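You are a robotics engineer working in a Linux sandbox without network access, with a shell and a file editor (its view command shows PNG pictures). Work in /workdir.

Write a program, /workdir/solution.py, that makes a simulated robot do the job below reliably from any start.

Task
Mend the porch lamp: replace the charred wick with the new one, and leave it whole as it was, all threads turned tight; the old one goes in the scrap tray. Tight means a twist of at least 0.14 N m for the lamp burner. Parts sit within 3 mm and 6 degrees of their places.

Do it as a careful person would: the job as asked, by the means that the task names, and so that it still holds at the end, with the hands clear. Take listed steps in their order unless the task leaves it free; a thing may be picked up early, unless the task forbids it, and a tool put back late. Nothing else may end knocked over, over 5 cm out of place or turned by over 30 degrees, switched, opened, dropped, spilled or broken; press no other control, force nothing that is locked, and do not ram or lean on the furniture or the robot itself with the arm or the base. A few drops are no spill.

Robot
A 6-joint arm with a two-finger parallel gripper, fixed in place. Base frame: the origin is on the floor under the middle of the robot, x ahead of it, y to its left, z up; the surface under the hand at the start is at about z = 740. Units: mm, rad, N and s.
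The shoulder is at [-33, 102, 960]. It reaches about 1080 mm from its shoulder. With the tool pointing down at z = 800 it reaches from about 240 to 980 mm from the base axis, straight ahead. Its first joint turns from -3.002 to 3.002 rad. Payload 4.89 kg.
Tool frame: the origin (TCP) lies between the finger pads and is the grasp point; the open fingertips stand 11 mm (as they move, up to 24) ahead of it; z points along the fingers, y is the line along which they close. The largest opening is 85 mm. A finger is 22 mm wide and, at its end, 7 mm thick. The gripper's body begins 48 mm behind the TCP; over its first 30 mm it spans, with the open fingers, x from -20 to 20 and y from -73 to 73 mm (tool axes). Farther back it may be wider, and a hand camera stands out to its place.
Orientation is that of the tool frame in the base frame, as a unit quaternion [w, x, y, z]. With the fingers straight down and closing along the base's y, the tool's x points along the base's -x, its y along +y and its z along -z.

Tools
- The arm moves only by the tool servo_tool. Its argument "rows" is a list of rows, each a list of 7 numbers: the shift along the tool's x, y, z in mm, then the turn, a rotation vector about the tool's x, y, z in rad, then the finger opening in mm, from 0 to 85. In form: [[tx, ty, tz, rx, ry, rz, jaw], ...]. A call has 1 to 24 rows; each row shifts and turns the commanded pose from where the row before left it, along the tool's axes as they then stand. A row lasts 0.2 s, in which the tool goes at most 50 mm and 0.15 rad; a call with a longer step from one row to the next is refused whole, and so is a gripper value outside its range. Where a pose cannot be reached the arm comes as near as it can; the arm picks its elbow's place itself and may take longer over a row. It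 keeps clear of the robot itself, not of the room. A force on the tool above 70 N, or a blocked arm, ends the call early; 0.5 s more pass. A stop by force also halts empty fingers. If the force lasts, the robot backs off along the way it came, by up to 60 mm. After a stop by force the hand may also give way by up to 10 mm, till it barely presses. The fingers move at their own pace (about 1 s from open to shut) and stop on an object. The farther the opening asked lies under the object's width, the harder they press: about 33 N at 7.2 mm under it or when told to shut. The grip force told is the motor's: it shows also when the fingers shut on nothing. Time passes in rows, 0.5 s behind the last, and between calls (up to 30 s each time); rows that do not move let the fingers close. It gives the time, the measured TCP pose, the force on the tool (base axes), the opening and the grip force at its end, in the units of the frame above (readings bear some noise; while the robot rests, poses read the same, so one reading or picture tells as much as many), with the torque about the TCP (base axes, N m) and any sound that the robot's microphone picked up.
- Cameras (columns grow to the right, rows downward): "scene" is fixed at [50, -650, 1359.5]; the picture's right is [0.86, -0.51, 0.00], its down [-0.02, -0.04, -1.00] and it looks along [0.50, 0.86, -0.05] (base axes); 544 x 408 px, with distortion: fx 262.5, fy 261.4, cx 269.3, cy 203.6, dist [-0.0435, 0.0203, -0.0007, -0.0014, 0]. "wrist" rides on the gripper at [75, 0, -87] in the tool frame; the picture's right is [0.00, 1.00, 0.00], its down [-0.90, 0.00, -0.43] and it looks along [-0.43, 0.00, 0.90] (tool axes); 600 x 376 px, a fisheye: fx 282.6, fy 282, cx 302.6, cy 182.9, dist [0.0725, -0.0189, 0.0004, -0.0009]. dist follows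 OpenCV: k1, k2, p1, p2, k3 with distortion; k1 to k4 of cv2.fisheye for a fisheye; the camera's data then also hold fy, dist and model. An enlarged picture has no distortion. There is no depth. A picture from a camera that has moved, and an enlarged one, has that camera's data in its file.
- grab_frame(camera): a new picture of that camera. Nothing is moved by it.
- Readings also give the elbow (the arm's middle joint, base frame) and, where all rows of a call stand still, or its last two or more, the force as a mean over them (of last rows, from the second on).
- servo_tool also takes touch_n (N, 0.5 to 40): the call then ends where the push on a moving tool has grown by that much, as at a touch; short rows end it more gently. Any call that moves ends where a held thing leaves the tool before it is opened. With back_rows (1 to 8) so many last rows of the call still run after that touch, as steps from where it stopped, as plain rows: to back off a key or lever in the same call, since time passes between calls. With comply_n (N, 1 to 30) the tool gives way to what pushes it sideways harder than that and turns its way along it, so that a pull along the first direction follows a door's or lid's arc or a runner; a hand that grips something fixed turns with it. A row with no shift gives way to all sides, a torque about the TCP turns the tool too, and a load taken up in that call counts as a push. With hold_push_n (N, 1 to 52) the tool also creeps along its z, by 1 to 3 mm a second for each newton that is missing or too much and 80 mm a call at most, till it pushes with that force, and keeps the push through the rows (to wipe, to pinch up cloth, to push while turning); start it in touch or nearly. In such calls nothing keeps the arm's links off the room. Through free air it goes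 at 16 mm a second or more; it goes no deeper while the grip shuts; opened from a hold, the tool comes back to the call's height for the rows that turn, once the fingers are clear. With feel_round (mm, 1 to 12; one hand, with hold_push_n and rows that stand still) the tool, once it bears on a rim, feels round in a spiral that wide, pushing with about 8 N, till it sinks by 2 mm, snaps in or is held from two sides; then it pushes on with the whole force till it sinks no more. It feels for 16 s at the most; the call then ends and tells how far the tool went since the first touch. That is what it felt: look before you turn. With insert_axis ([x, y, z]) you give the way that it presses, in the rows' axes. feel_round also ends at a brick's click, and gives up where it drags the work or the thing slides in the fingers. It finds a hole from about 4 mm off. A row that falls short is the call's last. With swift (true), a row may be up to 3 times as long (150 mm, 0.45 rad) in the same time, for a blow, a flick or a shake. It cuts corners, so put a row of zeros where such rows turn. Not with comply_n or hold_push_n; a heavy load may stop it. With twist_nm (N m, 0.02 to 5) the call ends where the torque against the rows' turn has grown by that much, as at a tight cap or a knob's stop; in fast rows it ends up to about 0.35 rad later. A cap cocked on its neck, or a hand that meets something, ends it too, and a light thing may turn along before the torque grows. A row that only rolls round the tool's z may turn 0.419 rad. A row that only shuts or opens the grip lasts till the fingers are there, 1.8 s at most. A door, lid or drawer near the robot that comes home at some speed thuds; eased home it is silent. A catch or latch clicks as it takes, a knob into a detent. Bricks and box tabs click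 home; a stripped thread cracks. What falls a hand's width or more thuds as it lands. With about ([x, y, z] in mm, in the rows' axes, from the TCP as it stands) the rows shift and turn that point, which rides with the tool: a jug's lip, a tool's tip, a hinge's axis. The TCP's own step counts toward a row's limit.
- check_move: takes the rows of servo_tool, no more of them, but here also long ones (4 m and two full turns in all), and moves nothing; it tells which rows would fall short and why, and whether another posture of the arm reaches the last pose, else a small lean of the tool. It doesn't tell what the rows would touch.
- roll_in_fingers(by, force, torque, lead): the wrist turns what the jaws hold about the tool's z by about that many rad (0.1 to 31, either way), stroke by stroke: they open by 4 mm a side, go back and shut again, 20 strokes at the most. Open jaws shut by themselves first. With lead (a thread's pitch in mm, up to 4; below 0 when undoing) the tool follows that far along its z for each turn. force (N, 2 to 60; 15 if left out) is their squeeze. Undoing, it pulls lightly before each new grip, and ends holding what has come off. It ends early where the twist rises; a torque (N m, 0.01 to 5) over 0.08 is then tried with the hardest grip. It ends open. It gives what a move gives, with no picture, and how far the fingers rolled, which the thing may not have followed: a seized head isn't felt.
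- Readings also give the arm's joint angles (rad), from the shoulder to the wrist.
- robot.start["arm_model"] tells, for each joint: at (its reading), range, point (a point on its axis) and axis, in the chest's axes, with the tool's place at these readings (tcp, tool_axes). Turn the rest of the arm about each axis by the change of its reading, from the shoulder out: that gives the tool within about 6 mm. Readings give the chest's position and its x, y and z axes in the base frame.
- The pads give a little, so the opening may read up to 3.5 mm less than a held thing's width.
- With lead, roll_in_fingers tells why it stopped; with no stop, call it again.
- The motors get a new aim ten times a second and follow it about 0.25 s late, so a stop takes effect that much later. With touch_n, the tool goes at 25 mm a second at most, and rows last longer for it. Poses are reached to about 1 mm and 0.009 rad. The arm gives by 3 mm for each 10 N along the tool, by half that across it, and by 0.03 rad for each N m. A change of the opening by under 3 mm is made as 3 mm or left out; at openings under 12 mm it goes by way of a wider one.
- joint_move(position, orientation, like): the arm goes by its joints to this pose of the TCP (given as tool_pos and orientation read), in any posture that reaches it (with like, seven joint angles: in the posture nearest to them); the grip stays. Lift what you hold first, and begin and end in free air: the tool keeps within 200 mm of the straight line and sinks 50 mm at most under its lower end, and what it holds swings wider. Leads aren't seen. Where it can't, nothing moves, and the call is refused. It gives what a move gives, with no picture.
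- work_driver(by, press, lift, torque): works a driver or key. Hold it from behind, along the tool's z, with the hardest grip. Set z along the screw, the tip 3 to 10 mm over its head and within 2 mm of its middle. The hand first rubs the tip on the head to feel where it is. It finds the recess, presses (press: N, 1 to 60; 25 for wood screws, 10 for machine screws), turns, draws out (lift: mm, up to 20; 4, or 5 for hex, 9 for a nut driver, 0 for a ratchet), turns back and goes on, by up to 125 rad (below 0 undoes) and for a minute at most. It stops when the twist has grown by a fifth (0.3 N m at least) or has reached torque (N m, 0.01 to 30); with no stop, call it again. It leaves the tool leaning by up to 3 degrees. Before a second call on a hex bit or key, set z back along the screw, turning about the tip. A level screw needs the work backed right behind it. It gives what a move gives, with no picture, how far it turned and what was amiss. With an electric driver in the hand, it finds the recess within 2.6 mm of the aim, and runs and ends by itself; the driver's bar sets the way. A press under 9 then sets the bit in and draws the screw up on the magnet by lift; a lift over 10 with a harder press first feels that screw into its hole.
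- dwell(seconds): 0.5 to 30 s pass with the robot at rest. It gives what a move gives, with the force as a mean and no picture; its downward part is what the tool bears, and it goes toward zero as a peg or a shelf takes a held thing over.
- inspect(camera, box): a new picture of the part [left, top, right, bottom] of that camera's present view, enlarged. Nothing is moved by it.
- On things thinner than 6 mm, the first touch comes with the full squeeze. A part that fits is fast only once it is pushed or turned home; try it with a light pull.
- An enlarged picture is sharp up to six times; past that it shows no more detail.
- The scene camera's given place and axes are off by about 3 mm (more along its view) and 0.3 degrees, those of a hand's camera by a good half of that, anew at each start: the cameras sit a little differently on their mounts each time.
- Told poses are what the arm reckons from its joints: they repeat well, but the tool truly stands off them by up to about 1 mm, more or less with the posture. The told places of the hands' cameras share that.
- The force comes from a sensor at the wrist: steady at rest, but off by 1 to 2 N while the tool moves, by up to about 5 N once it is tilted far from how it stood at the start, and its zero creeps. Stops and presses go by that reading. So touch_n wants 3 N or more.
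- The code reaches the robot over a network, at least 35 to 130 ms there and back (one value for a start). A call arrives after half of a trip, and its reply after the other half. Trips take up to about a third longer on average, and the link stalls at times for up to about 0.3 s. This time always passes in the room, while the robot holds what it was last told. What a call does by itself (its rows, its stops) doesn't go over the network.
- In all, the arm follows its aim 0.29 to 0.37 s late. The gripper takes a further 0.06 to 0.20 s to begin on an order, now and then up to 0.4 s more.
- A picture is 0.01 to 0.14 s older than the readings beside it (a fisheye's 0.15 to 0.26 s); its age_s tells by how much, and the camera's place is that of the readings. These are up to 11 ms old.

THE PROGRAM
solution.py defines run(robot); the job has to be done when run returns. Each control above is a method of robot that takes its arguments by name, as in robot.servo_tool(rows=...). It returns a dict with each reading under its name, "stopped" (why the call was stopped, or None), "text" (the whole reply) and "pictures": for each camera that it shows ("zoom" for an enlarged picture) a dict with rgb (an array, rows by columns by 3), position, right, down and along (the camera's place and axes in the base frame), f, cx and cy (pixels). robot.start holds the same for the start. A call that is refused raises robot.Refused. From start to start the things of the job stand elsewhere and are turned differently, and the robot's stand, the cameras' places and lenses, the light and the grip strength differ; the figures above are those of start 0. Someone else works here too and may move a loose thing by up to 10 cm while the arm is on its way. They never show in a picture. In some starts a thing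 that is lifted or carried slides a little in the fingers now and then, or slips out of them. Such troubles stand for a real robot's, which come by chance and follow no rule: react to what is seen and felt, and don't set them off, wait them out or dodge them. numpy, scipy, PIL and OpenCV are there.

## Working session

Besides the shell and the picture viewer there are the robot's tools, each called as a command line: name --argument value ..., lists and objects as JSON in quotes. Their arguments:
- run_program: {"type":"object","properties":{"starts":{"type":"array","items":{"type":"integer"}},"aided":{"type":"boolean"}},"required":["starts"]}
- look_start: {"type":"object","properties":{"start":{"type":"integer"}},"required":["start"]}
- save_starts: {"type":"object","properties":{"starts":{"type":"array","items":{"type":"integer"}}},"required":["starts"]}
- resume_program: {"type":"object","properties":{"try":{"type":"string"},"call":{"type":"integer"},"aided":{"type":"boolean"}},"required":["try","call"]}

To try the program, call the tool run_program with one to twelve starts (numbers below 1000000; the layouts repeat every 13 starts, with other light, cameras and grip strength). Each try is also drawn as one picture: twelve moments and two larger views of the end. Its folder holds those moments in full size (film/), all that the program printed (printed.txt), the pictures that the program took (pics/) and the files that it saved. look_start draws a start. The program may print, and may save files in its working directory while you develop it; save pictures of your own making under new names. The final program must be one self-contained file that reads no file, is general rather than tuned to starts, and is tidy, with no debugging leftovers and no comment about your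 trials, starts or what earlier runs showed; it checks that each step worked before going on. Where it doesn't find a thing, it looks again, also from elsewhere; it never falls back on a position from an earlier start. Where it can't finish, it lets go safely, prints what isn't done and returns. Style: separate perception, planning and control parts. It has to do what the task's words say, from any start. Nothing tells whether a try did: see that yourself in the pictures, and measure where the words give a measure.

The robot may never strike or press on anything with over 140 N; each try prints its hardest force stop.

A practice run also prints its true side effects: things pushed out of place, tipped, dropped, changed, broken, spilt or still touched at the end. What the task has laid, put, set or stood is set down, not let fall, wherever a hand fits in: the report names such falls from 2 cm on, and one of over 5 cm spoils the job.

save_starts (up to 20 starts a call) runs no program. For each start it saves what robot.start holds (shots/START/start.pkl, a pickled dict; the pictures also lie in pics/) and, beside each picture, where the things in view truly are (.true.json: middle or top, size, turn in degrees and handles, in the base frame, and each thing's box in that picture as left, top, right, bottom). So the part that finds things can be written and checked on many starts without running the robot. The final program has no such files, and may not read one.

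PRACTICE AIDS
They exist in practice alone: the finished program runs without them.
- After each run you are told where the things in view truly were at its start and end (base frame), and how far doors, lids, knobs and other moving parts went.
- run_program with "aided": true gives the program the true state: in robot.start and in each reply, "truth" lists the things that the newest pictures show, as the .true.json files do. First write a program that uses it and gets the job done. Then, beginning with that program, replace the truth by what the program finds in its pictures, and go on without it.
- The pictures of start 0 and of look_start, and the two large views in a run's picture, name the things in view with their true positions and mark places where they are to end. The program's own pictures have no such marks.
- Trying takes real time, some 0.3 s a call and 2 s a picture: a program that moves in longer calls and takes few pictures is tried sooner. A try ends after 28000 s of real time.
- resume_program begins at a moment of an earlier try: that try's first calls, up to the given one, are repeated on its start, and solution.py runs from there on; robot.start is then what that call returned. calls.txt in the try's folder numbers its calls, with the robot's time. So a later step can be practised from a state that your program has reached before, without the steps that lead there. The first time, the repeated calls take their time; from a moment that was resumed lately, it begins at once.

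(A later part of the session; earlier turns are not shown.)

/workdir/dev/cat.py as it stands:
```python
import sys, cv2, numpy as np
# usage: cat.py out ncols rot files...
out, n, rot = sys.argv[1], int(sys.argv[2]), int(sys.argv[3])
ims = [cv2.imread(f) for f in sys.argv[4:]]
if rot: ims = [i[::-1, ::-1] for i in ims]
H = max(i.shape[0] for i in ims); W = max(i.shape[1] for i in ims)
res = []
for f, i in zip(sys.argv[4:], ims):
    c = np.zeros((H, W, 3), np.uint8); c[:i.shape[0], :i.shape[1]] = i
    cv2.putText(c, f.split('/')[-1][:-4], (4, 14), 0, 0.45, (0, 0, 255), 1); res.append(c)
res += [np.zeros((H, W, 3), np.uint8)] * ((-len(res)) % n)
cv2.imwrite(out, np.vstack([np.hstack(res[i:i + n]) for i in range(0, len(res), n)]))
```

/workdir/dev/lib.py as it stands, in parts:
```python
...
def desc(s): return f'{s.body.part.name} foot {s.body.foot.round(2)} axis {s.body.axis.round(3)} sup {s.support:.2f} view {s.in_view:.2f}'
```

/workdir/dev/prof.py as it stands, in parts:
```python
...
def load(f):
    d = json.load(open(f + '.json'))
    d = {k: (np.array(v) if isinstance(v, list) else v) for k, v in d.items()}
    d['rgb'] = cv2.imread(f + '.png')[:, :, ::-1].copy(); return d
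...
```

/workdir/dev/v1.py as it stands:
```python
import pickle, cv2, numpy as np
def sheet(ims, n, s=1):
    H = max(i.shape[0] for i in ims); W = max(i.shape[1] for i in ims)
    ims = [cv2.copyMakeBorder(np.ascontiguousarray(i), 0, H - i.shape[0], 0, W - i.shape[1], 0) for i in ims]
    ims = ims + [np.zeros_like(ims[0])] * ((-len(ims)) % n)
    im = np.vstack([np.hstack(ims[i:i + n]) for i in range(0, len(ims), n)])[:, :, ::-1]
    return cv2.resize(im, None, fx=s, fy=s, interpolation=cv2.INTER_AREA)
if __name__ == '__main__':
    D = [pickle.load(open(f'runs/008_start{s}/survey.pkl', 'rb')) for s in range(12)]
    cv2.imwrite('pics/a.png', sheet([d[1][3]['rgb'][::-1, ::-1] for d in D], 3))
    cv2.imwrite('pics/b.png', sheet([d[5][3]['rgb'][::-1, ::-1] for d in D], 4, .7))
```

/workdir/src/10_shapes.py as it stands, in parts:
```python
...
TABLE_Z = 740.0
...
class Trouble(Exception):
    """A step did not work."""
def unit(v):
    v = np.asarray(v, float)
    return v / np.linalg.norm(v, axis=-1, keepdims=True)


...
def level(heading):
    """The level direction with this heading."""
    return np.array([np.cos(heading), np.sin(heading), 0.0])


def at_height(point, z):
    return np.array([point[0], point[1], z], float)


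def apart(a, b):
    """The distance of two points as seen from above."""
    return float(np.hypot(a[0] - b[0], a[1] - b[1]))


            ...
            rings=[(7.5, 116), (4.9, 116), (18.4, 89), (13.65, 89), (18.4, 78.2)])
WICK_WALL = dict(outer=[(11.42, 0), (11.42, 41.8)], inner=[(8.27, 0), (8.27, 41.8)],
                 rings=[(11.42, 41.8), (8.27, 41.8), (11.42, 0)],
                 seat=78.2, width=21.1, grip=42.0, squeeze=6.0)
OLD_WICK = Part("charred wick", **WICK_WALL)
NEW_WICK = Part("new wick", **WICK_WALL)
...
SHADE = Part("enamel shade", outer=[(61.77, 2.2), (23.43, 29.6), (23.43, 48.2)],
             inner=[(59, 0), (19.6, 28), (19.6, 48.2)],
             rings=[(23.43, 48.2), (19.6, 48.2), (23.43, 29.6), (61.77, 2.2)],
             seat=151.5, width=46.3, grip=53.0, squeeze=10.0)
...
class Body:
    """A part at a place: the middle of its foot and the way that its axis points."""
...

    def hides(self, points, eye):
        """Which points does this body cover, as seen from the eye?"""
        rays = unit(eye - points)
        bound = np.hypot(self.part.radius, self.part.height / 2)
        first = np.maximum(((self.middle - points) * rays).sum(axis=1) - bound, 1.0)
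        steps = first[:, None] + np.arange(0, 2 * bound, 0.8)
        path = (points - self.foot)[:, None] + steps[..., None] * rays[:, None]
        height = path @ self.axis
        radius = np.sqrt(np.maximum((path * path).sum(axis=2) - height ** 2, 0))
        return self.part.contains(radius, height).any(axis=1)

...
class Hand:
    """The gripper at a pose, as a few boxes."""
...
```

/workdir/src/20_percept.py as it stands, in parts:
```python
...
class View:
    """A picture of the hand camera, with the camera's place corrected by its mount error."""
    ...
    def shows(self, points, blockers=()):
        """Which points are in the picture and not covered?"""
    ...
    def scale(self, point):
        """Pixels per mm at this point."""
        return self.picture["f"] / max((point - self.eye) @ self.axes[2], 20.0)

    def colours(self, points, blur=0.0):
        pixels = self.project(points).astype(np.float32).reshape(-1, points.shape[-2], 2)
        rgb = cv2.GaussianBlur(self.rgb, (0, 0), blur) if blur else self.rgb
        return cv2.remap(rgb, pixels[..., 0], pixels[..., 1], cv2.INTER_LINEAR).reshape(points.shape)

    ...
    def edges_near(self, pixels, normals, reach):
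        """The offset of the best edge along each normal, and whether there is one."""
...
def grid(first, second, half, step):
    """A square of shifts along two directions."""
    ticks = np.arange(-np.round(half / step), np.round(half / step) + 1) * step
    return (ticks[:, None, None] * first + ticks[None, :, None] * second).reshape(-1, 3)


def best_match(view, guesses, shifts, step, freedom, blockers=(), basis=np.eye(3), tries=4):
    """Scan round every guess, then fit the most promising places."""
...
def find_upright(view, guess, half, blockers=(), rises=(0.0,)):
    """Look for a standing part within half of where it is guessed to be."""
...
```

View /workdir/start0/pics/000_wrist.png

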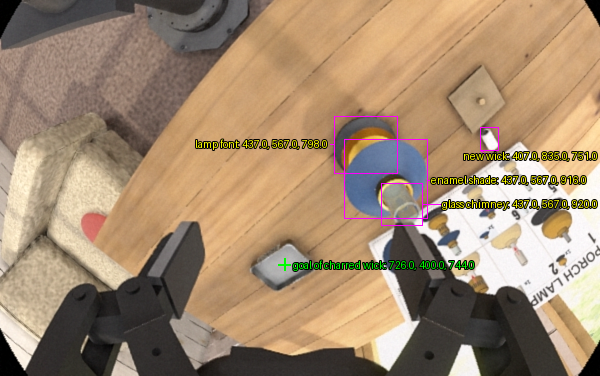

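```bash
cd /workdir; python3 dev/v1.py; python3 - <<'E'
import pickle
for s in range(12):
    D=pickle.load(open(f'runs/008_start{s}/survey.pkl','rb'))
    T={t['name']:t for d in D for t in d[4]}
    print(s,{k:(v.get('centre',v.get('top')),v['yaw']) for k,v in T.items() if k in('lamp font','new wick','scrap tray inside')})
print(T.keys())
E
ls runs/005_start0; sed -n 1,12p runs/005_start0/calls.txt
```

```text
0 {'lamp font': ([437.0, 567.0, 798.0], 22.0), 'new wick': ([407.0, 835.0, 751.0], 136.0), 'scrap tray inside': ([726.0, 400.0, 744.0], -50.0)}
1 {'lamp font': ([578.0, 670.0, 798.0], -39.0), 'new wick': ([413.0, 737.0, 770.0], 143.0), 'scrap tray inside': ([838.0, 421.0, 744.0], -49.0)}
2 {'lamp font': ([627.0, 632.0, 798.0], -31.0), 'new wick': ([319.0, 856.0, 761.0], -68.0), 'scrap tray inside': ([785.0, 519.0, 744.0], -21.0)}
3 {'lamp font': ([664.0, 507.0, 798.0], 11.0), 'new wick': ([386.0, 732.0, 761.0], 93.0), 'scrap tray inside': ([734.0, 311.0, 744.0], -24.0)}
4 {'lamp font': ([648.0, 569.0, 798.0], -60.0), 'new wick': ([418.0, 814.0, 751.0], 147.0), 'scrap tray inside': ([800.0, 381.0, 744.0], -47.0)}
5 {'lamp font': ([543.0, 533.0, 798.0], -105.0), 'new wick': ([462.0, 736.0, 770.0], 33.0), 'scrap tray inside': ([797.0, 316.0, 744.0], -33.0)}
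6 {'lamp font': ([564.0, 606.0, 798.0], -59.0), 'new wick': ([341.0, 808.0, 770.0], -150.0), 'scrap tray inside': ([790.0, 467.0, 744.0], -53.0)}
7 {'lamp font': ([530.0, 578.0, 798.0], -51.0), 'new wick': ([373.0, 847.0, 770.0], -67.0), 'scrap tray inside': ([774.0, 477.0, 744.0], -15.0)}
8 {'lamp font': ([650.0, 555.0, 798.0], -42.0), 'new wick': ([529.0, 758.0, 761.0], -20.0), 'scrap tray inside': ([812.0, 424.0, 744.0], -43.0)}
9 {'lamp font': ([586.0, 656.0, 798.0], -34.0), 'new wick': ([498.0, 766.0, 770.0], 14.0), 'scrap tray inside': ([871.0, 432.0, 744.0], -57.0)}
10 {'lamp font': ([615.0, 607.0, 798.0], -25.0), 'new wick': ([417.0, 811.0, 770.0], 22.0), 'scrap tray inside': ([822.0, 383.0, 744.0], -46.0)}
11 {'lamp font': ([460.0, 626.0, 798.0], -49.0), 'new wick': ([346.0, 661.0, 770.0], -174.0), 'scrap tray inside': ([741.0, 345.0, 744.0], -77.0)}
dict_keys(['lamp font', 'new wick', 'glass chimney', 'enamel shade', 'lamp burner', 'scrap tray inside', 'flame spreader', 'porch lamp leaflet', 'wick board', 'scrap tray'])
calls.txt
film
film.png
pics
printed.txt
solution.py
1 2.0 s servo_tool
2 3.7 s servo_tool
3 3.7 s grab_frame
4 3.8 s inspect
5 3.8 s grab_frame
6 3.9 s inspect
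7 5.7 s servo_tool
8 8.6 s servo_tool
9 10.4 s servo_tool
10 10.4 s grab_frame
11 10.5 s inspect
12 10.6 s grab_frame
```

View /workdir/pics/a.png

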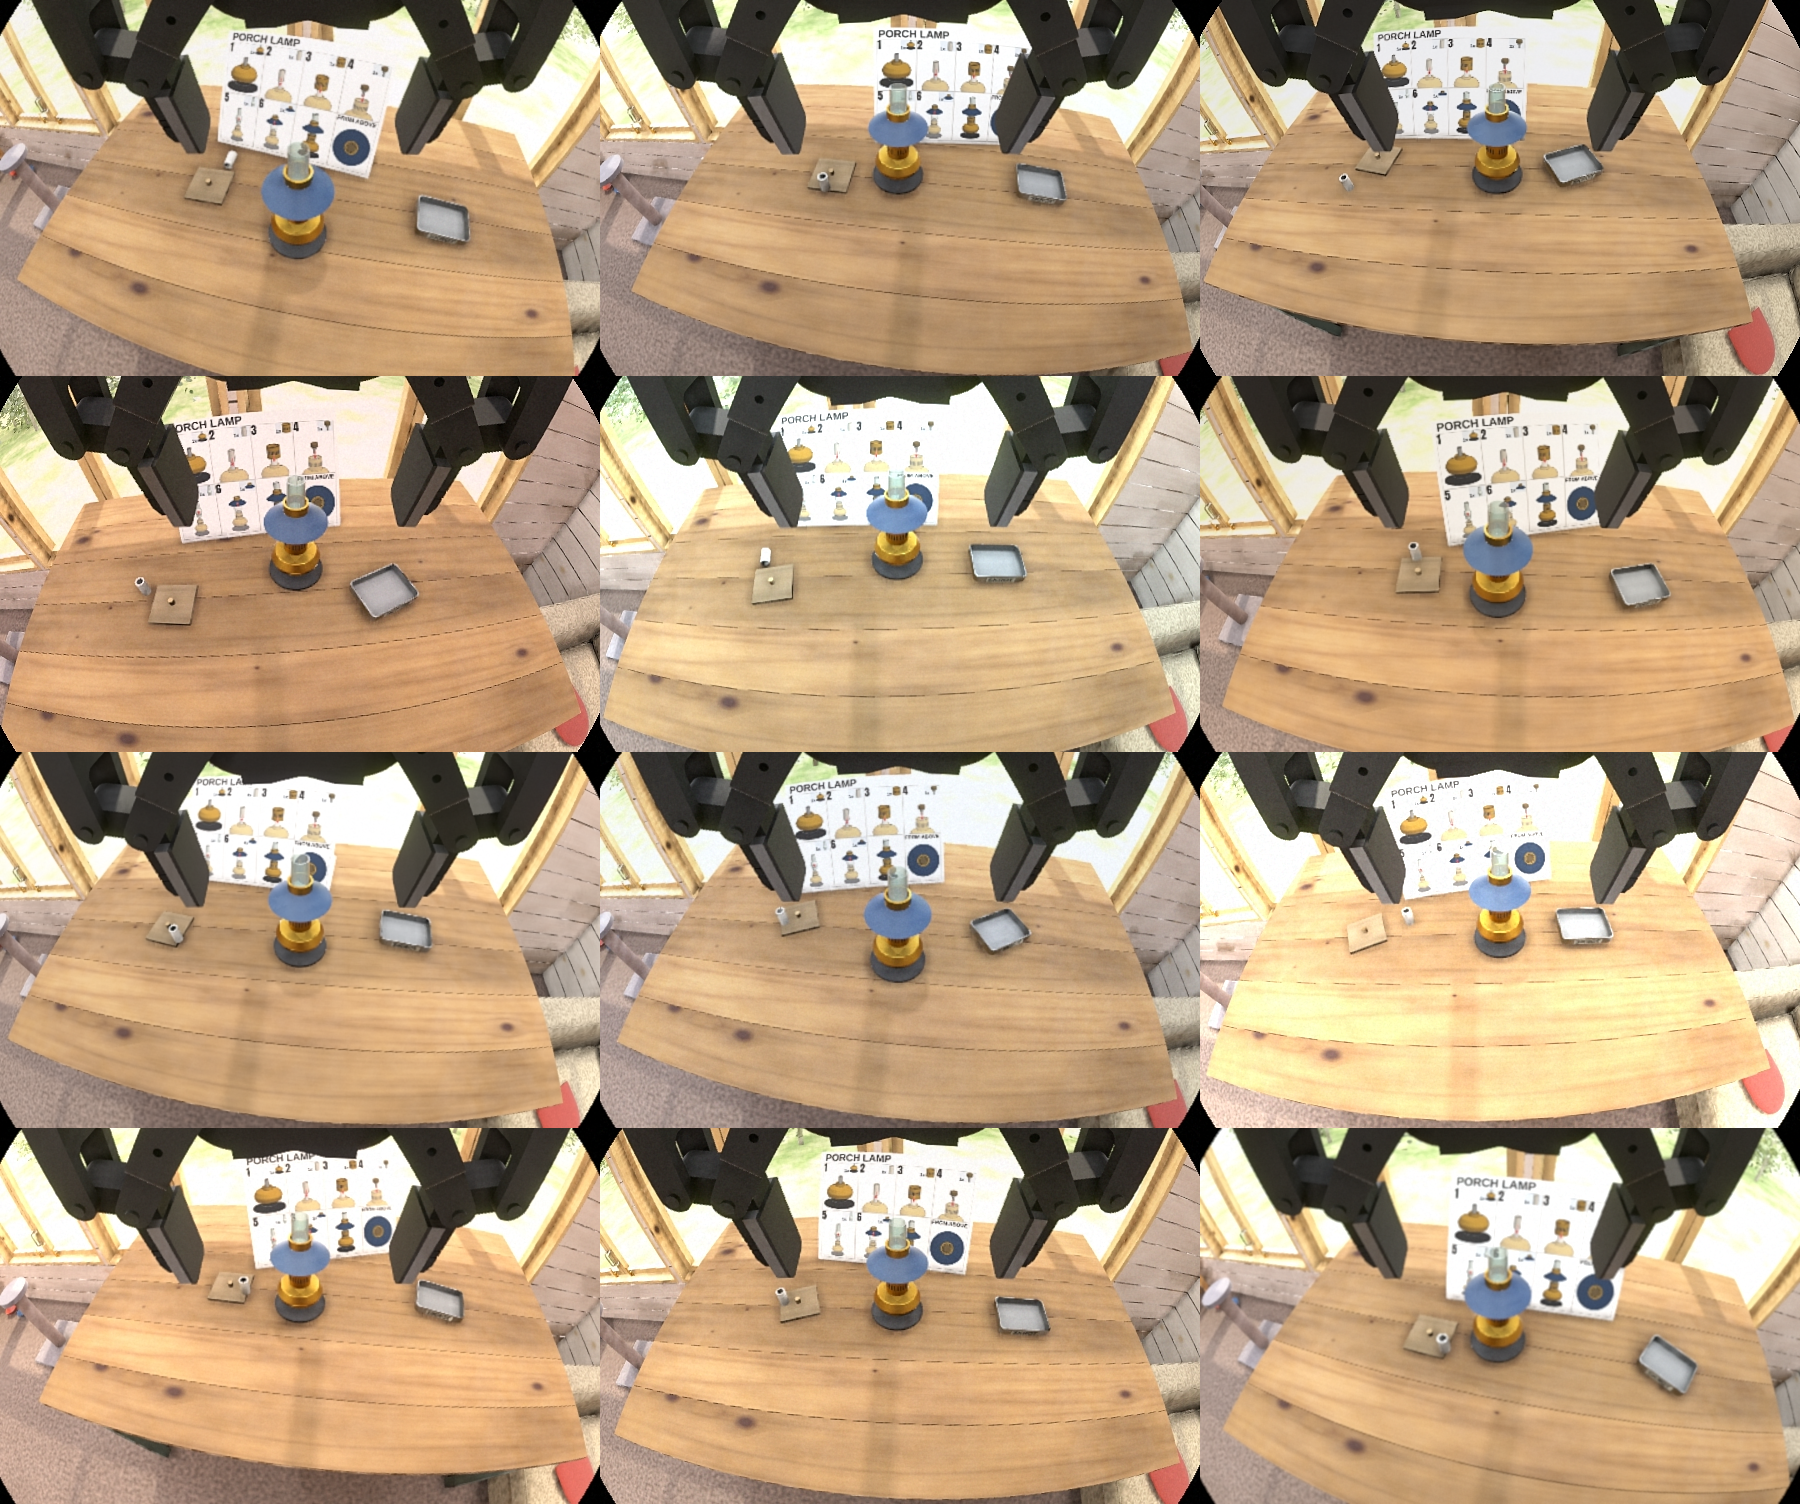

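```bash
cd /workdir; ls runs/006_start0/pics | grep png; ls runs/005_start0/pics | grep png | tail -20; python3 - <<'E'
import pickle, numpy as np
for s in range(13):
    d=pickle.load(open(f'shots/{s}/start.pkl','rb'))
    if s==0: print(d.keys()); print(d['arm_model']); print({k:v for k,v in d['pictures']['wrist'].items() if k!='rgb'}); print(d['text'])
    m=d['arm_model']
    J=m['joints'] if 'joints' in m else None
    print(s,d['chest position'],d['chest axes'][0],d['tool_pos'],d['orientation'],d['joint angles'], J and J[0]['point'])
E
```

```text
222_zoom.png
275_wrist.png
276_zoom.png
279_wrist.png
280_zoom.png
282_wrist.png
283_zoom.png
287_wrist.png
288_zoom.png
296_wrist.png
297_zoom.png
299_wrist.png
301_zoom.png
303_wrist.png
304_zoom.png
159_zoom.png
161_zoom.png
165_zoom.png
168_wrist.png
169_zoom.png
175_wrist.png
176_zoom.png
180_wrist.png
181_zoom.png
186_wrist.png
187_zoom.png
200_wrist.png
201_zoom.png
202_zoom.png
208_wrist.png
209_zoom.png
213_wrist.png
214_zoom.png
219_wrist.png
220_zoom.png
dict_keys(['stopped', 'text', 'time', 'tool_pos', 'orientation', 'wrist_force', 'moment', 'finger_gap', 'gripper_force', 'joint angles', 'elbow', 'chest position', 'chest axes', 'pictures', 'arm_model'])
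{'at': [0.74421, 0.04067, 0.0, 1.46747, 1.50796, 1.57062, 0.74421], 'range': [[-2.96706, 2.96706], [-1.65806, 1.95477], [0.0, 0.0], [0.03491, 2.86234], [-1.15192, 4.76475], [-2.96706, 2.96706], [-3.05433, 3.05433]], 'point': [[60.0, 0.0, 0.0], [-33.5, 101.5, 0.0], [-33.5, 101.5, 0.0], [67.9, 16.8, 424.7], [355.8, 281.8, 449.2], [269.7, 375.3, 449.2], [343.3, 443.0, 349.2]], 'axis': [[0.0, 0.0, 1.0], [-0.6773, 0.7357, 0.0], [0.0, 0.0, 0.0], [-0.6773, 0.7357, 0.0], [0.6773, -0.7357, 0.0], [-0.7357, -0.6773, 0.0], [-0.0002, 0.0001, -1.0]], 'slides': [False, False, False, False, False, False, False], 'tcp': [343.3, 443.0, 207.2], 'tool_axes': [[-1.0, 0.0001, 0.0002], [0.0001, 1.0, 0.0001], [-0.0002, 0.0001, -1.0]]}
{'position': array([ 268.9,  442. , 1254.7]), 'right': array([7.e-04, 1.e+00, 4.e-04]), 'down': array([ 9.030e-01, -7.000e-04,  4.296e-01]), 'along': array([ 4.296e-01,  1.000e-04, -9.030e-01]), 'f': 282.6, 'cx': 302.6, 'cy': 182.9, 'fy': 282.0, 'dist': array([ 0.0725, -0.0189,  0.0004, -0.0009]), 'model': 'fisheye', 'age_s': 0.173}
time: 0.0
tool_pos: [343.4, 442.9, 1167.3]
orientation: [0.0, 0.0, 1.0, 0.0]
wrist_force: [0.0, 0.0, 0.0]
moment: [0.0, 0.0, 0.0]
finger_gap: 85.3
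gripper_force: 0.1
joint angles: [0.744, 0.04, 0.0, 1.468, 1.508, 1.571, 0.744]
elbow: [68.0, 17.1, 1385.2]
chest position: [-0.1, -0.1, 960.0]
chest axes: [[1.0, 0.0, 0.0], [0.0, 1.0, 0.0], [0.0, 0.0, 1.0]]
0 [-0.1, -0.1, 960.0] [1.0, 0.0, 0.0] [343.4, 442.9, 1167.3] [0.0, 0.0, 1.0, 0.0] [0.744, 0.04, 0.0, 1.468, 1.508, 1.571, 0.744] None
1 [-0.2, 0.0, 960.1] [1.0, 0.0, 0.0] [510.4, 278.1, 1086.0] [0.001, 0.0, 1.0, 0.0] [0.297, 0.056, 0.0, 1.66, 1.717, 1.571, 0.297] None
2 [0.1, 0.2, 960.0] [1.0, 0.0, 0.0] [85.0, 588.0, 1113.1] [0.0, 0.0, 1.0, 0.0] [1.299, 0.194, 0.0, 1.435, 1.627, 1.571, 1.299] None
3 [-0.1, 0.1, 960.0] [1.0, 0.0004, 0.0] [536.7, 94.6, 1075.0] [0.0, 0.0, 1.0, 0.0] [-0.084, -0.044, 0.0, 1.789, 1.744, 1.571, -0.084] None
4 [-0.0, -0.2, 960.2] [1.0, 0.0, 0.0] [557.8, 56.9, 1154.4] [0.0, 0.0, 1.0, 0.0] [-0.157, -0.023, 0.0, 1.564, 1.543, 1.571, -0.157] None
5 [-0.3, 0.1, 959.9] [1.0, 0.0004, 0.0] [553.9, 83.2, 1070.7] [-0.001, -0.001, 1.0, 0.0] [-0.105, -0.005, 0.0, 1.761, 1.756, 1.571, -0.105] None
6 [0.1, -0.0, 960.0] [1.0, 0.0, 0.0] [285.9, 492.6, 1176.9] [0.0, 0.0, 1.0, 0.0] [0.89, 0.082, 0.0, 1.398, 1.48, 1.571, 0.892] None
7 [0.1, -0.1, 960.0] [1.0, 0.0, 0.0] [59.5, 488.5, 1176.2] [-0.001, 0.001, 1.0, -0.001] [1.293, -0.049, 0.0, 1.532, 1.484, 1.571, 1.297] None
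8 [0.1, -0.1, 960.1] [1.0, 0.0, 0.0] [320.6, 299.1, 1168.7] [0.0, 0.0, 1.0, 0.0] [0.51, -0.278, 0.0, 1.742, 1.464, 1.571, 0.51] None
9 [-0.1, -0.1, 959.9] [1.0, 0.0, 0.0] [113.9, 483.4, 1073.5] [0.001, 0.001, 1.0, 0.0] [1.182, -0.042, 0.0, 1.791, 1.749, 1.573, 1.183] None
10 [0.0, -0.1, 960.0] [1.0, 0.0, 0.0] [533.6, 156.3, 1101.7] [0.0, 0.0, 1.0, 0.0] [0.047, -0.023, 0.0, 1.698, 1.677, 1.571, 0.045] None
11 [-0.0, -0.1, 959.9] [1.0, 0.0, 0.0] [351.8, 317.3, 1127.3] [0.0, -0.001, 1.0, -0.003] [0.515, -0.192, 0.0, 1.782, 1.588, 1.576, 0.513] None
12 [-0.1, 0.1, 959.8] [1.0, 0.0, 0.0] [87.1, 457.8, 1083.9] [0.0, -0.001, 1.0, 0.001] [1.215, -0.117, 0.0, 1.831, 1.716, 1.571, 1.213] None
```

```bash
cd /workdir; python3 dev/cat.py pics/a.png 4 1 runs/006_start0/pics/*zoom.png; cat runs/006_start0/printed.txt | grep -v '^ ' | cut -c1-260 | tail -40
```

```text
step [0.25 0.   0.  ] 1 0 {} cmd [ 0.75  0.   90.  ] err [-0.19  0.03 -0.  ] rot [ 0.  0. -3.] t 361.7
step [0.25 0.   0.  ] 1 0 {} cmd [ 1.  0. 90.] err [-0.44  0.03 -0.  ] rot [ 0.  0. -3.] t 362.6
step [0.25 0.   0.  ] 1 0 {} cmd [ 1.25  0.   90.  ] err [-0.69  0.03 -0.1 ] rot [ 0.  0. -3.] t 363.4
step [-0.25  0.    0.  ] 1 0 {} cmd [ 1.  0. 90.] err [-0.44  0.03 -0.1 ] rot [ 0.  0. -3.] t 364.2
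step [-0.25  0.    0.  ] 1 0 {} cmd [ 0.75  0.   90.  ] err [-0.19  0.03 -0.  ] rot [ 0.  0. -3.] t 365.1
step [-0.25  0.    0.  ] 1 0 {} cmd [ 0.5  0.  90. ] err [ 0.06  0.03 -0.  ] rot [ 0.  0. -3.] t 365.9
step [-0.25  0.    0.  ] 1 0 {} cmd [ 0.25  0.   90.  ] err [ 0.31  0.03 -0.1 ] rot [ 0.  0. -3.] t 366.7
step [-0.25  0.    0.  ] 1 0 {} cmd [ 0.  0. 90.] err [-0.65  0.18 -0.1 ] rot [ 0.  0. -3.] t 367.5
step [0.   0.25 0.  ] 1 0 {} cmd [ 0.    0.25 90.  ] err [-0.57 -0.14 -0.1 ] rot [ 0.  0. -3.] t 368.4
step [0.   0.25 0.  ] 1 0 {} cmd [ 0.   0.5 90. ] err [-0.57 -0.39 -0.1 ] rot [ 0.  0. -3.] t 369.2
step [0.   0.25 0.  ] 1 0 {} cmd [ 0.    0.75 90.  ] err [-0.57 -0.64 -0.1 ] rot [ 0.  0. -3.] t 370.0
step [0.   0.25 0.  ] 1 0 {} cmd [ 0.  1. 90.] err [-0.29  0.47  0.1 ] rot [ 0.  0. -3.] t 370.9
step [0.   0.25 0.  ] 1 0 {} cmd [ 0.    1.25 90.  ] err [-0.36  0.15  0.1 ] rot [ 0.  0. -3.] t 371.7
step [ 0.   -0.25  0.  ] 1 0 {} cmd [ 0.  1. 90.] err [-0.36  0.4   0.1 ] rot [ 0.  0. -3.] t 372.5
step [ 0.   -0.25  0.  ] 1 0 {} cmd [ 0.    0.75 90.  ] err [-0.36  0.65  0.1 ] rot [ 0.  0. -3.] t 373.4
step [ 0.   -0.25  0.  ] 1 0 {} cmd [ 0.   0.5 90. ] err [-0.36 -0.31 -0.1 ] rot [ 0.  0. -3.] t 374.2
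step [ 0.   -0.25  0.  ] 1 0 {} cmd [ 0.    0.25 90.  ] err [-0.44  0.01 -0.1 ] rot [ 0.  0. -3.] t 375.0
step [ 0.   -0.25  0.  ] 1 0 {} cmd [ 0.  0. 90.] err [-0.44  0.26 -0.1 ] rot [ 0.  0. -3.] t 375.8
step [0. 0. 4.] 4 0 {'touch_n': 3} cmd [ 0.  0. 94.] err [-0.36  0.19  0.3 ] rot [ 0.  0. -3.] t 377.3
step [0. 0. 4.] 4 0 {'touch_n': 3} cmd [ 0.  0. 98.] err [-0.22  0.2  -0.6 ] rot [ 0.  0. -3.] t 378.7
step [0. 0. 4.] 4 0 {'touch_n': 3} cmd [  0.   0. 102.] err [-0.5   0.04 -0.2 ] rot [ 0.  0. -3.] t 380.1
step [  0.   0. -60.] 2 0 {} cmd [ 0.  0. 42.] err [0.2  0.22 0.1 ] rot [ 0.  0. -3.] t 381.1
step [ 0.  0. 30.] 2 0 {} cmd [ 0.  0. 72.] err [-0.37  0.33 -0.1 ] rot [ 0.  0. -3.] t 382.2
step [ 0.  0. 20.] 20 0 {} cmd [ 0.  0. 92.] err [-0.26 -0.44  0.1 ] rot [ 0.  0. -3.] t 386.8
step [40.  0.  0.] 1 0 {} cmd [40.  0. 92.] err [-0.14  0.18 -0.2 ] rot [-1. -3. -3.] t 387.6
step [-40.   0.   0.] 1 0 {} cmd [ 0.  0. 92.] err [-0.3   0.41  0.2 ] rot [ 0.  4. -3.] t 388.5
step [0. 0. 0.] 5 0 {} cmd [ 0.  0. 92.] err [-0.01  0.28 -0.1 ] rot [ 0.  0. -1.] t 390.1
step [ 0. 40.  0.] 1 0 {} cmd [ 0. 40. 92.] err [-0.19  0.14 -0.4 ] rot [ 2.  1. -1.] t 390.9
step [  0. -40.   0.] 1 0 {} cmd [ 0.  0. 92.] err [-0.09  0.35 -0.1 ] rot [-4.  0. -3.] t 391.8
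step [0. 0. 5.] 5 0 {} cmd [ 0.  0. 97.] err [ 0.19  0.51 -0.7 ] rot [ 0.  0. -1.] t 393.4
zoom [262, 168, 344, 250] 7.17 times; it has an f, cx and cy of its own
zoom [260, 200, 350, 290] 6.29 times; it has an f, cx and cy of its own
zoom [249, 144, 358, 253] 5.36 times; it has an f, cx and cy of its own
==  time: 403.1 | tool_pos: [406.5, 834.8, 765.8] | wrist_force: [-0.4, 0.3, -0.1] | moment: [-0.07, -0.08, 0.0] | finger_gap: 45.2 | gripper_force: 0.1 | joints allow a turn about the tool's z of: [2.793, -3.142] 
==  time: 404.9 | tool_pos: [406.5, 834.8, 765.8] | wrist_force: [-0.5, 0.2, -0.1] | mean force: [-0.37, 0.27, 0.06] | moment: [-0.05, -0.08, 0.0] | finger_gap: 21.1 | gripper_force: 19.0 | joints allow a turn about the tool's z of: [2.793, -3.142] 
zoom [240, 169, 373, 302] 4.23 times; it has an f, cx and cy of its own
==  time: 413.4 | tool_pos: [200.5, 640.2, 765.9] | wrist_force: [0.2, 0.5, 0.0] | moment: [-0.07, 0.01, 0.01] | finger_gap: 21.1 | gripper_force: 19.8 | joints allow a turn about the tool's z of: [2.618, -3.316] | stopped in row 10: the force on the tool chan
zoom [258, 200, 349, 290] 6.29 times; it has an f, cx and cy of its own
zoom [258, 197, 349, 288] 6.25 times; it has an f, cx and cy of its own
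zoom [250, 193, 342, 285] 6.19 times; it has an f, cx and cy of its own
```

View /workdir/pics/a.png

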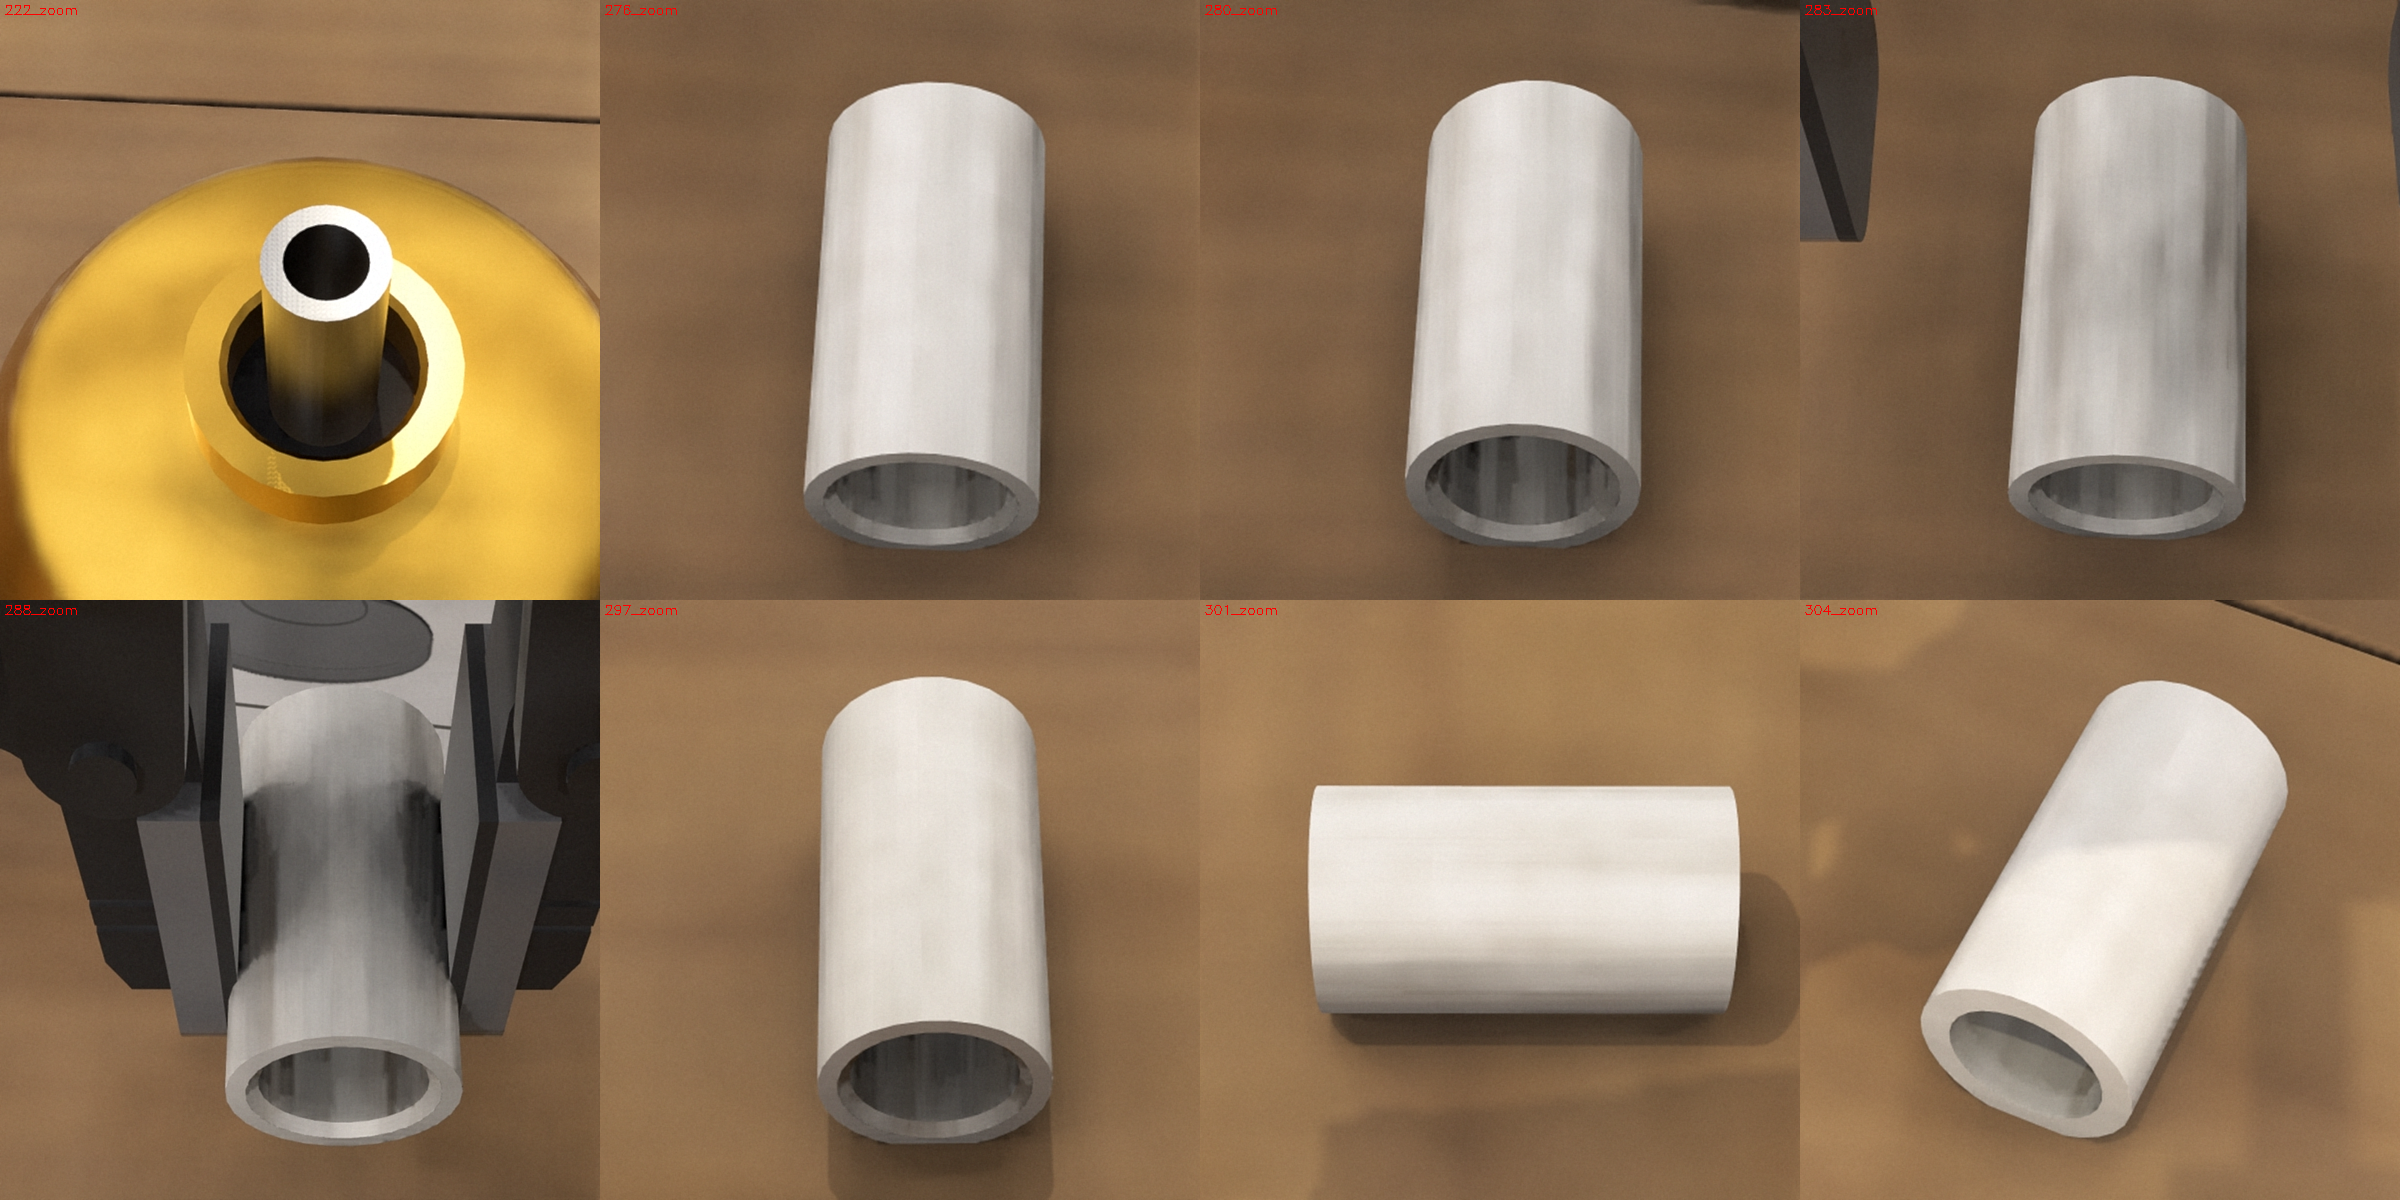

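```bash
cd /workdir; python3 - <<'E'
import re
s=open('src/10_shapes.py').read()
s=s.replace('''WICK_WALL = dict(outer=[(11.42, 0), (11.42, 41.8)], inner=[(8.27, 0), (8.27, 41.8)],
                 rings=[(11.42, 41.8), (8.27, 41.8), (11.42, 0)],
''','''WICK_WALL = dict(outer=[(11.42, 0), (11.42, 41.8)], inner=[(9.6, 0), (8.27, 1.4), (8.27, 41.8)],
                 rings=[(11.42, 41.8), (8.27, 41.8), (11.42, 0), (9.6, 0)],
''')
s=s.replace('''    def hides(self, points, eye):
        """Which points does this body cover''','''    def reversed(self):
        return Body(self.part, self.top, -self.axis)

    def hides(self, points, eye):
        """Which points does this body cover''')
open('src/10_shapes.py','w').write(s)
E
cat > src/25_survey.py <<'E'

def find_lying(view, part, near, half, blockers=()):
    """Look for a part that lies on its side within half of a point."""
    east, north = np.eye(3)[:2]
    middle = at_height(near, TABLE_Z + part.width / 2)
    guesses = [Body(part, middle - level(heading) * part.height / 2, level(heading))
               for heading in np.arange(36) * np.pi / 18]
    return best_match(view, guesses, grid(east, north, half, 1.0), 1.0,
                      (20, 20, 1, 0.01, 0.01, 0.5), blockers, tries=6)


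def foot_first(view, wick):
    """The wick the right way round: its foot is the end whose bore is chamfered."""
    if (view.eye - wick.middle) @ wick.axis > 0:
        wick = wick.reversed()
    first = unit(np.cross(wick.axis, view.eye - wick.foot))
    second = np.cross(wick.axis, first)
    angle = np.linspace(0, 2 * np.pi, 72, endpoint=False)[:, None]
    out = np.cos(angle) * first + np.sin(angle) * second
    shares = []
    for radius, height in wick.part.inner[0], wick.part.inner[-1]:
        pixels, normals = view.normals(wick.foot + radius * out, np.cross(wick.axis, out))
        shares.append(view.edges_near(pixels, normals, 0.25 * view.scale(wick.foot))[1].mean())
    return wick if shares[0] > 0.7 * shares[1] else wick.reversed()


def rays_to_height(view, pixels, z):
    """Where the rays through these pixels meet a level plane."""
    picture = view.picture
    bent = (pixels - [picture["cx"], picture["cy"]]) / [picture["f"], picture.get("fy", picture["f"])]
    if picture.get("model") == "fisheye":
        bent = cv2.fisheye.undistortPoints(bent[:, None], np.eye(3), picture["dist"])[:, 0]
    rays = np.column_stack([bent, np.ones(len(bent))]) @ view.axes
    return view.eye + rays * ((z - view.eye[2]) / np.minimum(rays[:, 2], -0.05))[:, None]


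def shade_leads(view):
    """Places where a blue patch could be the lamp's shade, the likeliest first."""
    red, green, blue = cv2.GaussianBlur(view.rgb, (0, 0), 1.5).transpose(2, 0, 1)
    patches, count = ndimage.label((blue > 1.25 * red + 8) & (blue > green))
    leads = []
    for index in range(1, count + 1):
        pixels = np.argwhere(patches == index)[:, ::-1].astype(float)
        if len(pixels) > 150:
            points = rays_to_height(view, pixels, TABLE_Z + SHADE.seat + 8)
            centre, radius = cv2.minEnclosingCircle(points[:, :2].astype(np.float32))
            leads.append((abs(np.log(radius / SHADE.radius)), at_height(centre, TABLE_Z)))
    return [centre for misfit, centre in sorted(leads, key=lambda lead: lead[0]) if misfit < 0.5]


@dataclass(frozen=True, eq=False)
class Patch:
    """Something on the table that is not wood, as the rectangle round it."""

    centre: np.ndarray
    length: float
    breadth: float
    heading: float      # of its length
    filled: float       # the share of the rectangle that it covers
    bright: bool


class TableMap:
    """A view redrawn as from straight above, with the bare wood marked."""

    CELL = 2.5

    def __init__(self, view, centre, half, blockers=()):
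        ticks = np.arange(-half, half, self.CELL)
        self.points = at_height(centre, TABLE_Z + 10) + np.stack(
            np.meshgrid(ticks, ticks, [0.0], indexing="ij"), axis=-1)[:, :, 0]
        self.seen = view.shows(self.points.reshape(-1, 3)).reshape(self.points.shape[:2])
        _, green, blue = view.colours(self.points).transpose(2, 0, 1)
        tint = (green - blue) / (green + blue + 10)
        woody = self.seen & (tint > 0.07) & (tint < 0.3)
        if not woody.any():
            raise Trouble("no table in view")
        tint /= np.median(tint[woody])
        self.wood = self.seen & (tint > 0.55) & (tint < 1.6)
        self.pale = self.seen & (tint < 0.45)
        self.bright = self.pale & (blue > 1.15 * np.median(blue[woody]))

    def patches(self):
        """The pale things that lie on the wood."""
        labels, count = ndimage.label(ndimage.binary_fill_holes(
            ndimage.binary_opening(self.pale, iterations=2)))
        found = []
        for index in range(1, count + 1):
            patch = labels == index
            around = ndimage.binary_dilation(patch, iterations=6) & ~patch & self.seen
            if around.any() and self.wood[around].mean() > 0.45:
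                centre, sides, angle = cv2.minAreaRect(self.points[patch][:, :2].astype(np.float32))
                sides = np.array(sides) + self.CELL
                found.append(Patch(at_height(centre, TABLE_Z), sides.max(), sides.min(),
                                   np.radians(angle) + sides.argmax() * np.pi / 2,
                                   patch.sum() * self.CELL ** 2 / sides.prod(),
                                   self.bright[patch].mean() > 0.2))
        return found

    def room(self):
        """For each cell, how far the bare wood round it reaches. Knots and seams are wood."""
        labels, count = ndimage.label(ndimage.binary_opening(~self.wood, iterations=2))
        index = np.arange(count + 1)
        large = ndimage.sum(labels > 0, labels, index) * self.CELL ** 2 > 1500
        bright = ndimage.mean(self.bright, labels, index) > 0.2
        return ndimage.distance_transform_edt(np.pad(~(large | bright)[labels], 1))[1:-1, 1:-1] * self.CELL


def wick_leads(table):
    """Places where a small white thing stands or lies."""
    return [patch.centre for patch in sorted(table.patches(), key=lambda patch: abs(patch.breadth - 25))
            if patch.bright and 12 < patch.breadth < 42 and 20 < patch.length < 90]


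def tray_leads(table):
    return [patch for patch in sorted(table.patches(), key=lambda patch: -patch.filled)
            if 80 < patch.breadth < 150 and 110 < patch.length < 190 and patch.filled > 0.7]
E
cat > dev/t3.py <<'E'
exec(open('/workdir/dev/lib.py').read())
ims=[]
for s in range(12):
    D=pickle.load(open(f'runs/008_start{s}/survey.pkl','rb'))
    T={t['name']:t for d in D for t in d[4]}
    L=np.array(T['lamp font']['centre']);W=np.array(T['new wick']['centre']);Y=np.array(T['scrap tray inside']['top'])
    print('--',s, T['scrap tray inside']['yaw'])
    for k in (0,1):
        n,p,R,pic,_=D[k]; v=View(pic,Hand(p,R,85),np.zeros(3))
        print(' shade',[round(apart(c,L)) for c in shade_leads(v)],end='')
    t=time.time(); m=TableMap(v,L,600)
    print(' wick',[round(apart(c,W)) for c in wick_leads(m)],' tray',[(round(apart(c.centre,Y)),round(c.length),round(c.breadth),round(np.degrees(c.heading)),round(c.filled,2)) for c in tray_leads(m)],round(time.time()-t,2))
    r=m.room(); im=np.stack([np.clip(r,0,255),m.wood*120,m.bright*255],-1).astype(np.uint8); ims.append(im[::-1,::-1])
    n,p,R,pic,_=D[6]; v=View(pic,Hand(p,R,85),np.zeros(3)); m=TableMap(v,Y,200)
    print('   close tray',[(round(apart(c.centre,Y)),round(c.length),round(c.breadth),round(np.degrees(c.heading)),round(c.filled,2)) for c in tray_leads(m)],end='')
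    n,p,R,pic,_=D[5]; v=View(pic,Hand(p,R,85),np.zeros(3)); m=TableMap(v,W,200)
    print(' close wick',[round(apart(c,W)) for c in wick_leads(m)])
    t=time.time(); a=find_upright(v,Body(NEW_WICK,at_height(W,740)+[8,-5,0]),25,rises=(0,9)); t1=time.time(); b=find_lying(v,NEW_WICK,W+[8,-5,0],25)
    print('   ',desc(a),'|',desc(b),round(t1-t,2),round(time.time()-t1,2)); best=max(a,b,key=lambda x:x.score); print('    axis',foot_first(v,best.body).axis.round(2))
cv2.imwrite('pics/b.png',sheet(ims,4))
E
python3 dev/t3.py
```

```text
-- 0 -50.0
 shade [8, 144] shade [9, 144] wick [4]  tray [(12, 139, 115, 130, np.float64(0.89))] 0.24
   close tray [(7, 140, 109, 129, np.float64(0.95))] close wick [4]
    new wick foot [410.69 829.66 740.24] axis [ 0.001 -0.     1.   ] sup 0.23 view 1.00 | new wick foot [395.   817.67 750.73] axis [0.7   0.714 0.002] sup 0.82 view 1.00 0.11 0.33Traceback (most recent call last):
  File "/workdir/dev/t3.py", line 19, in <module>
    print('   ',desc(a),'|',desc(b),round(t1-t,2),round(time.time()-t1,2)); best=max(a,b,key=lambda x:x.score); print('    axis',foot_first(v,best.body).axis.round(2))
                                                                                                                                 ~~~~~~~~~~^^^^^^^^^^^^^
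  File "<string>", line 444, in foot_first
AttributeError: 'Part' object has no attribute 'inner'
```

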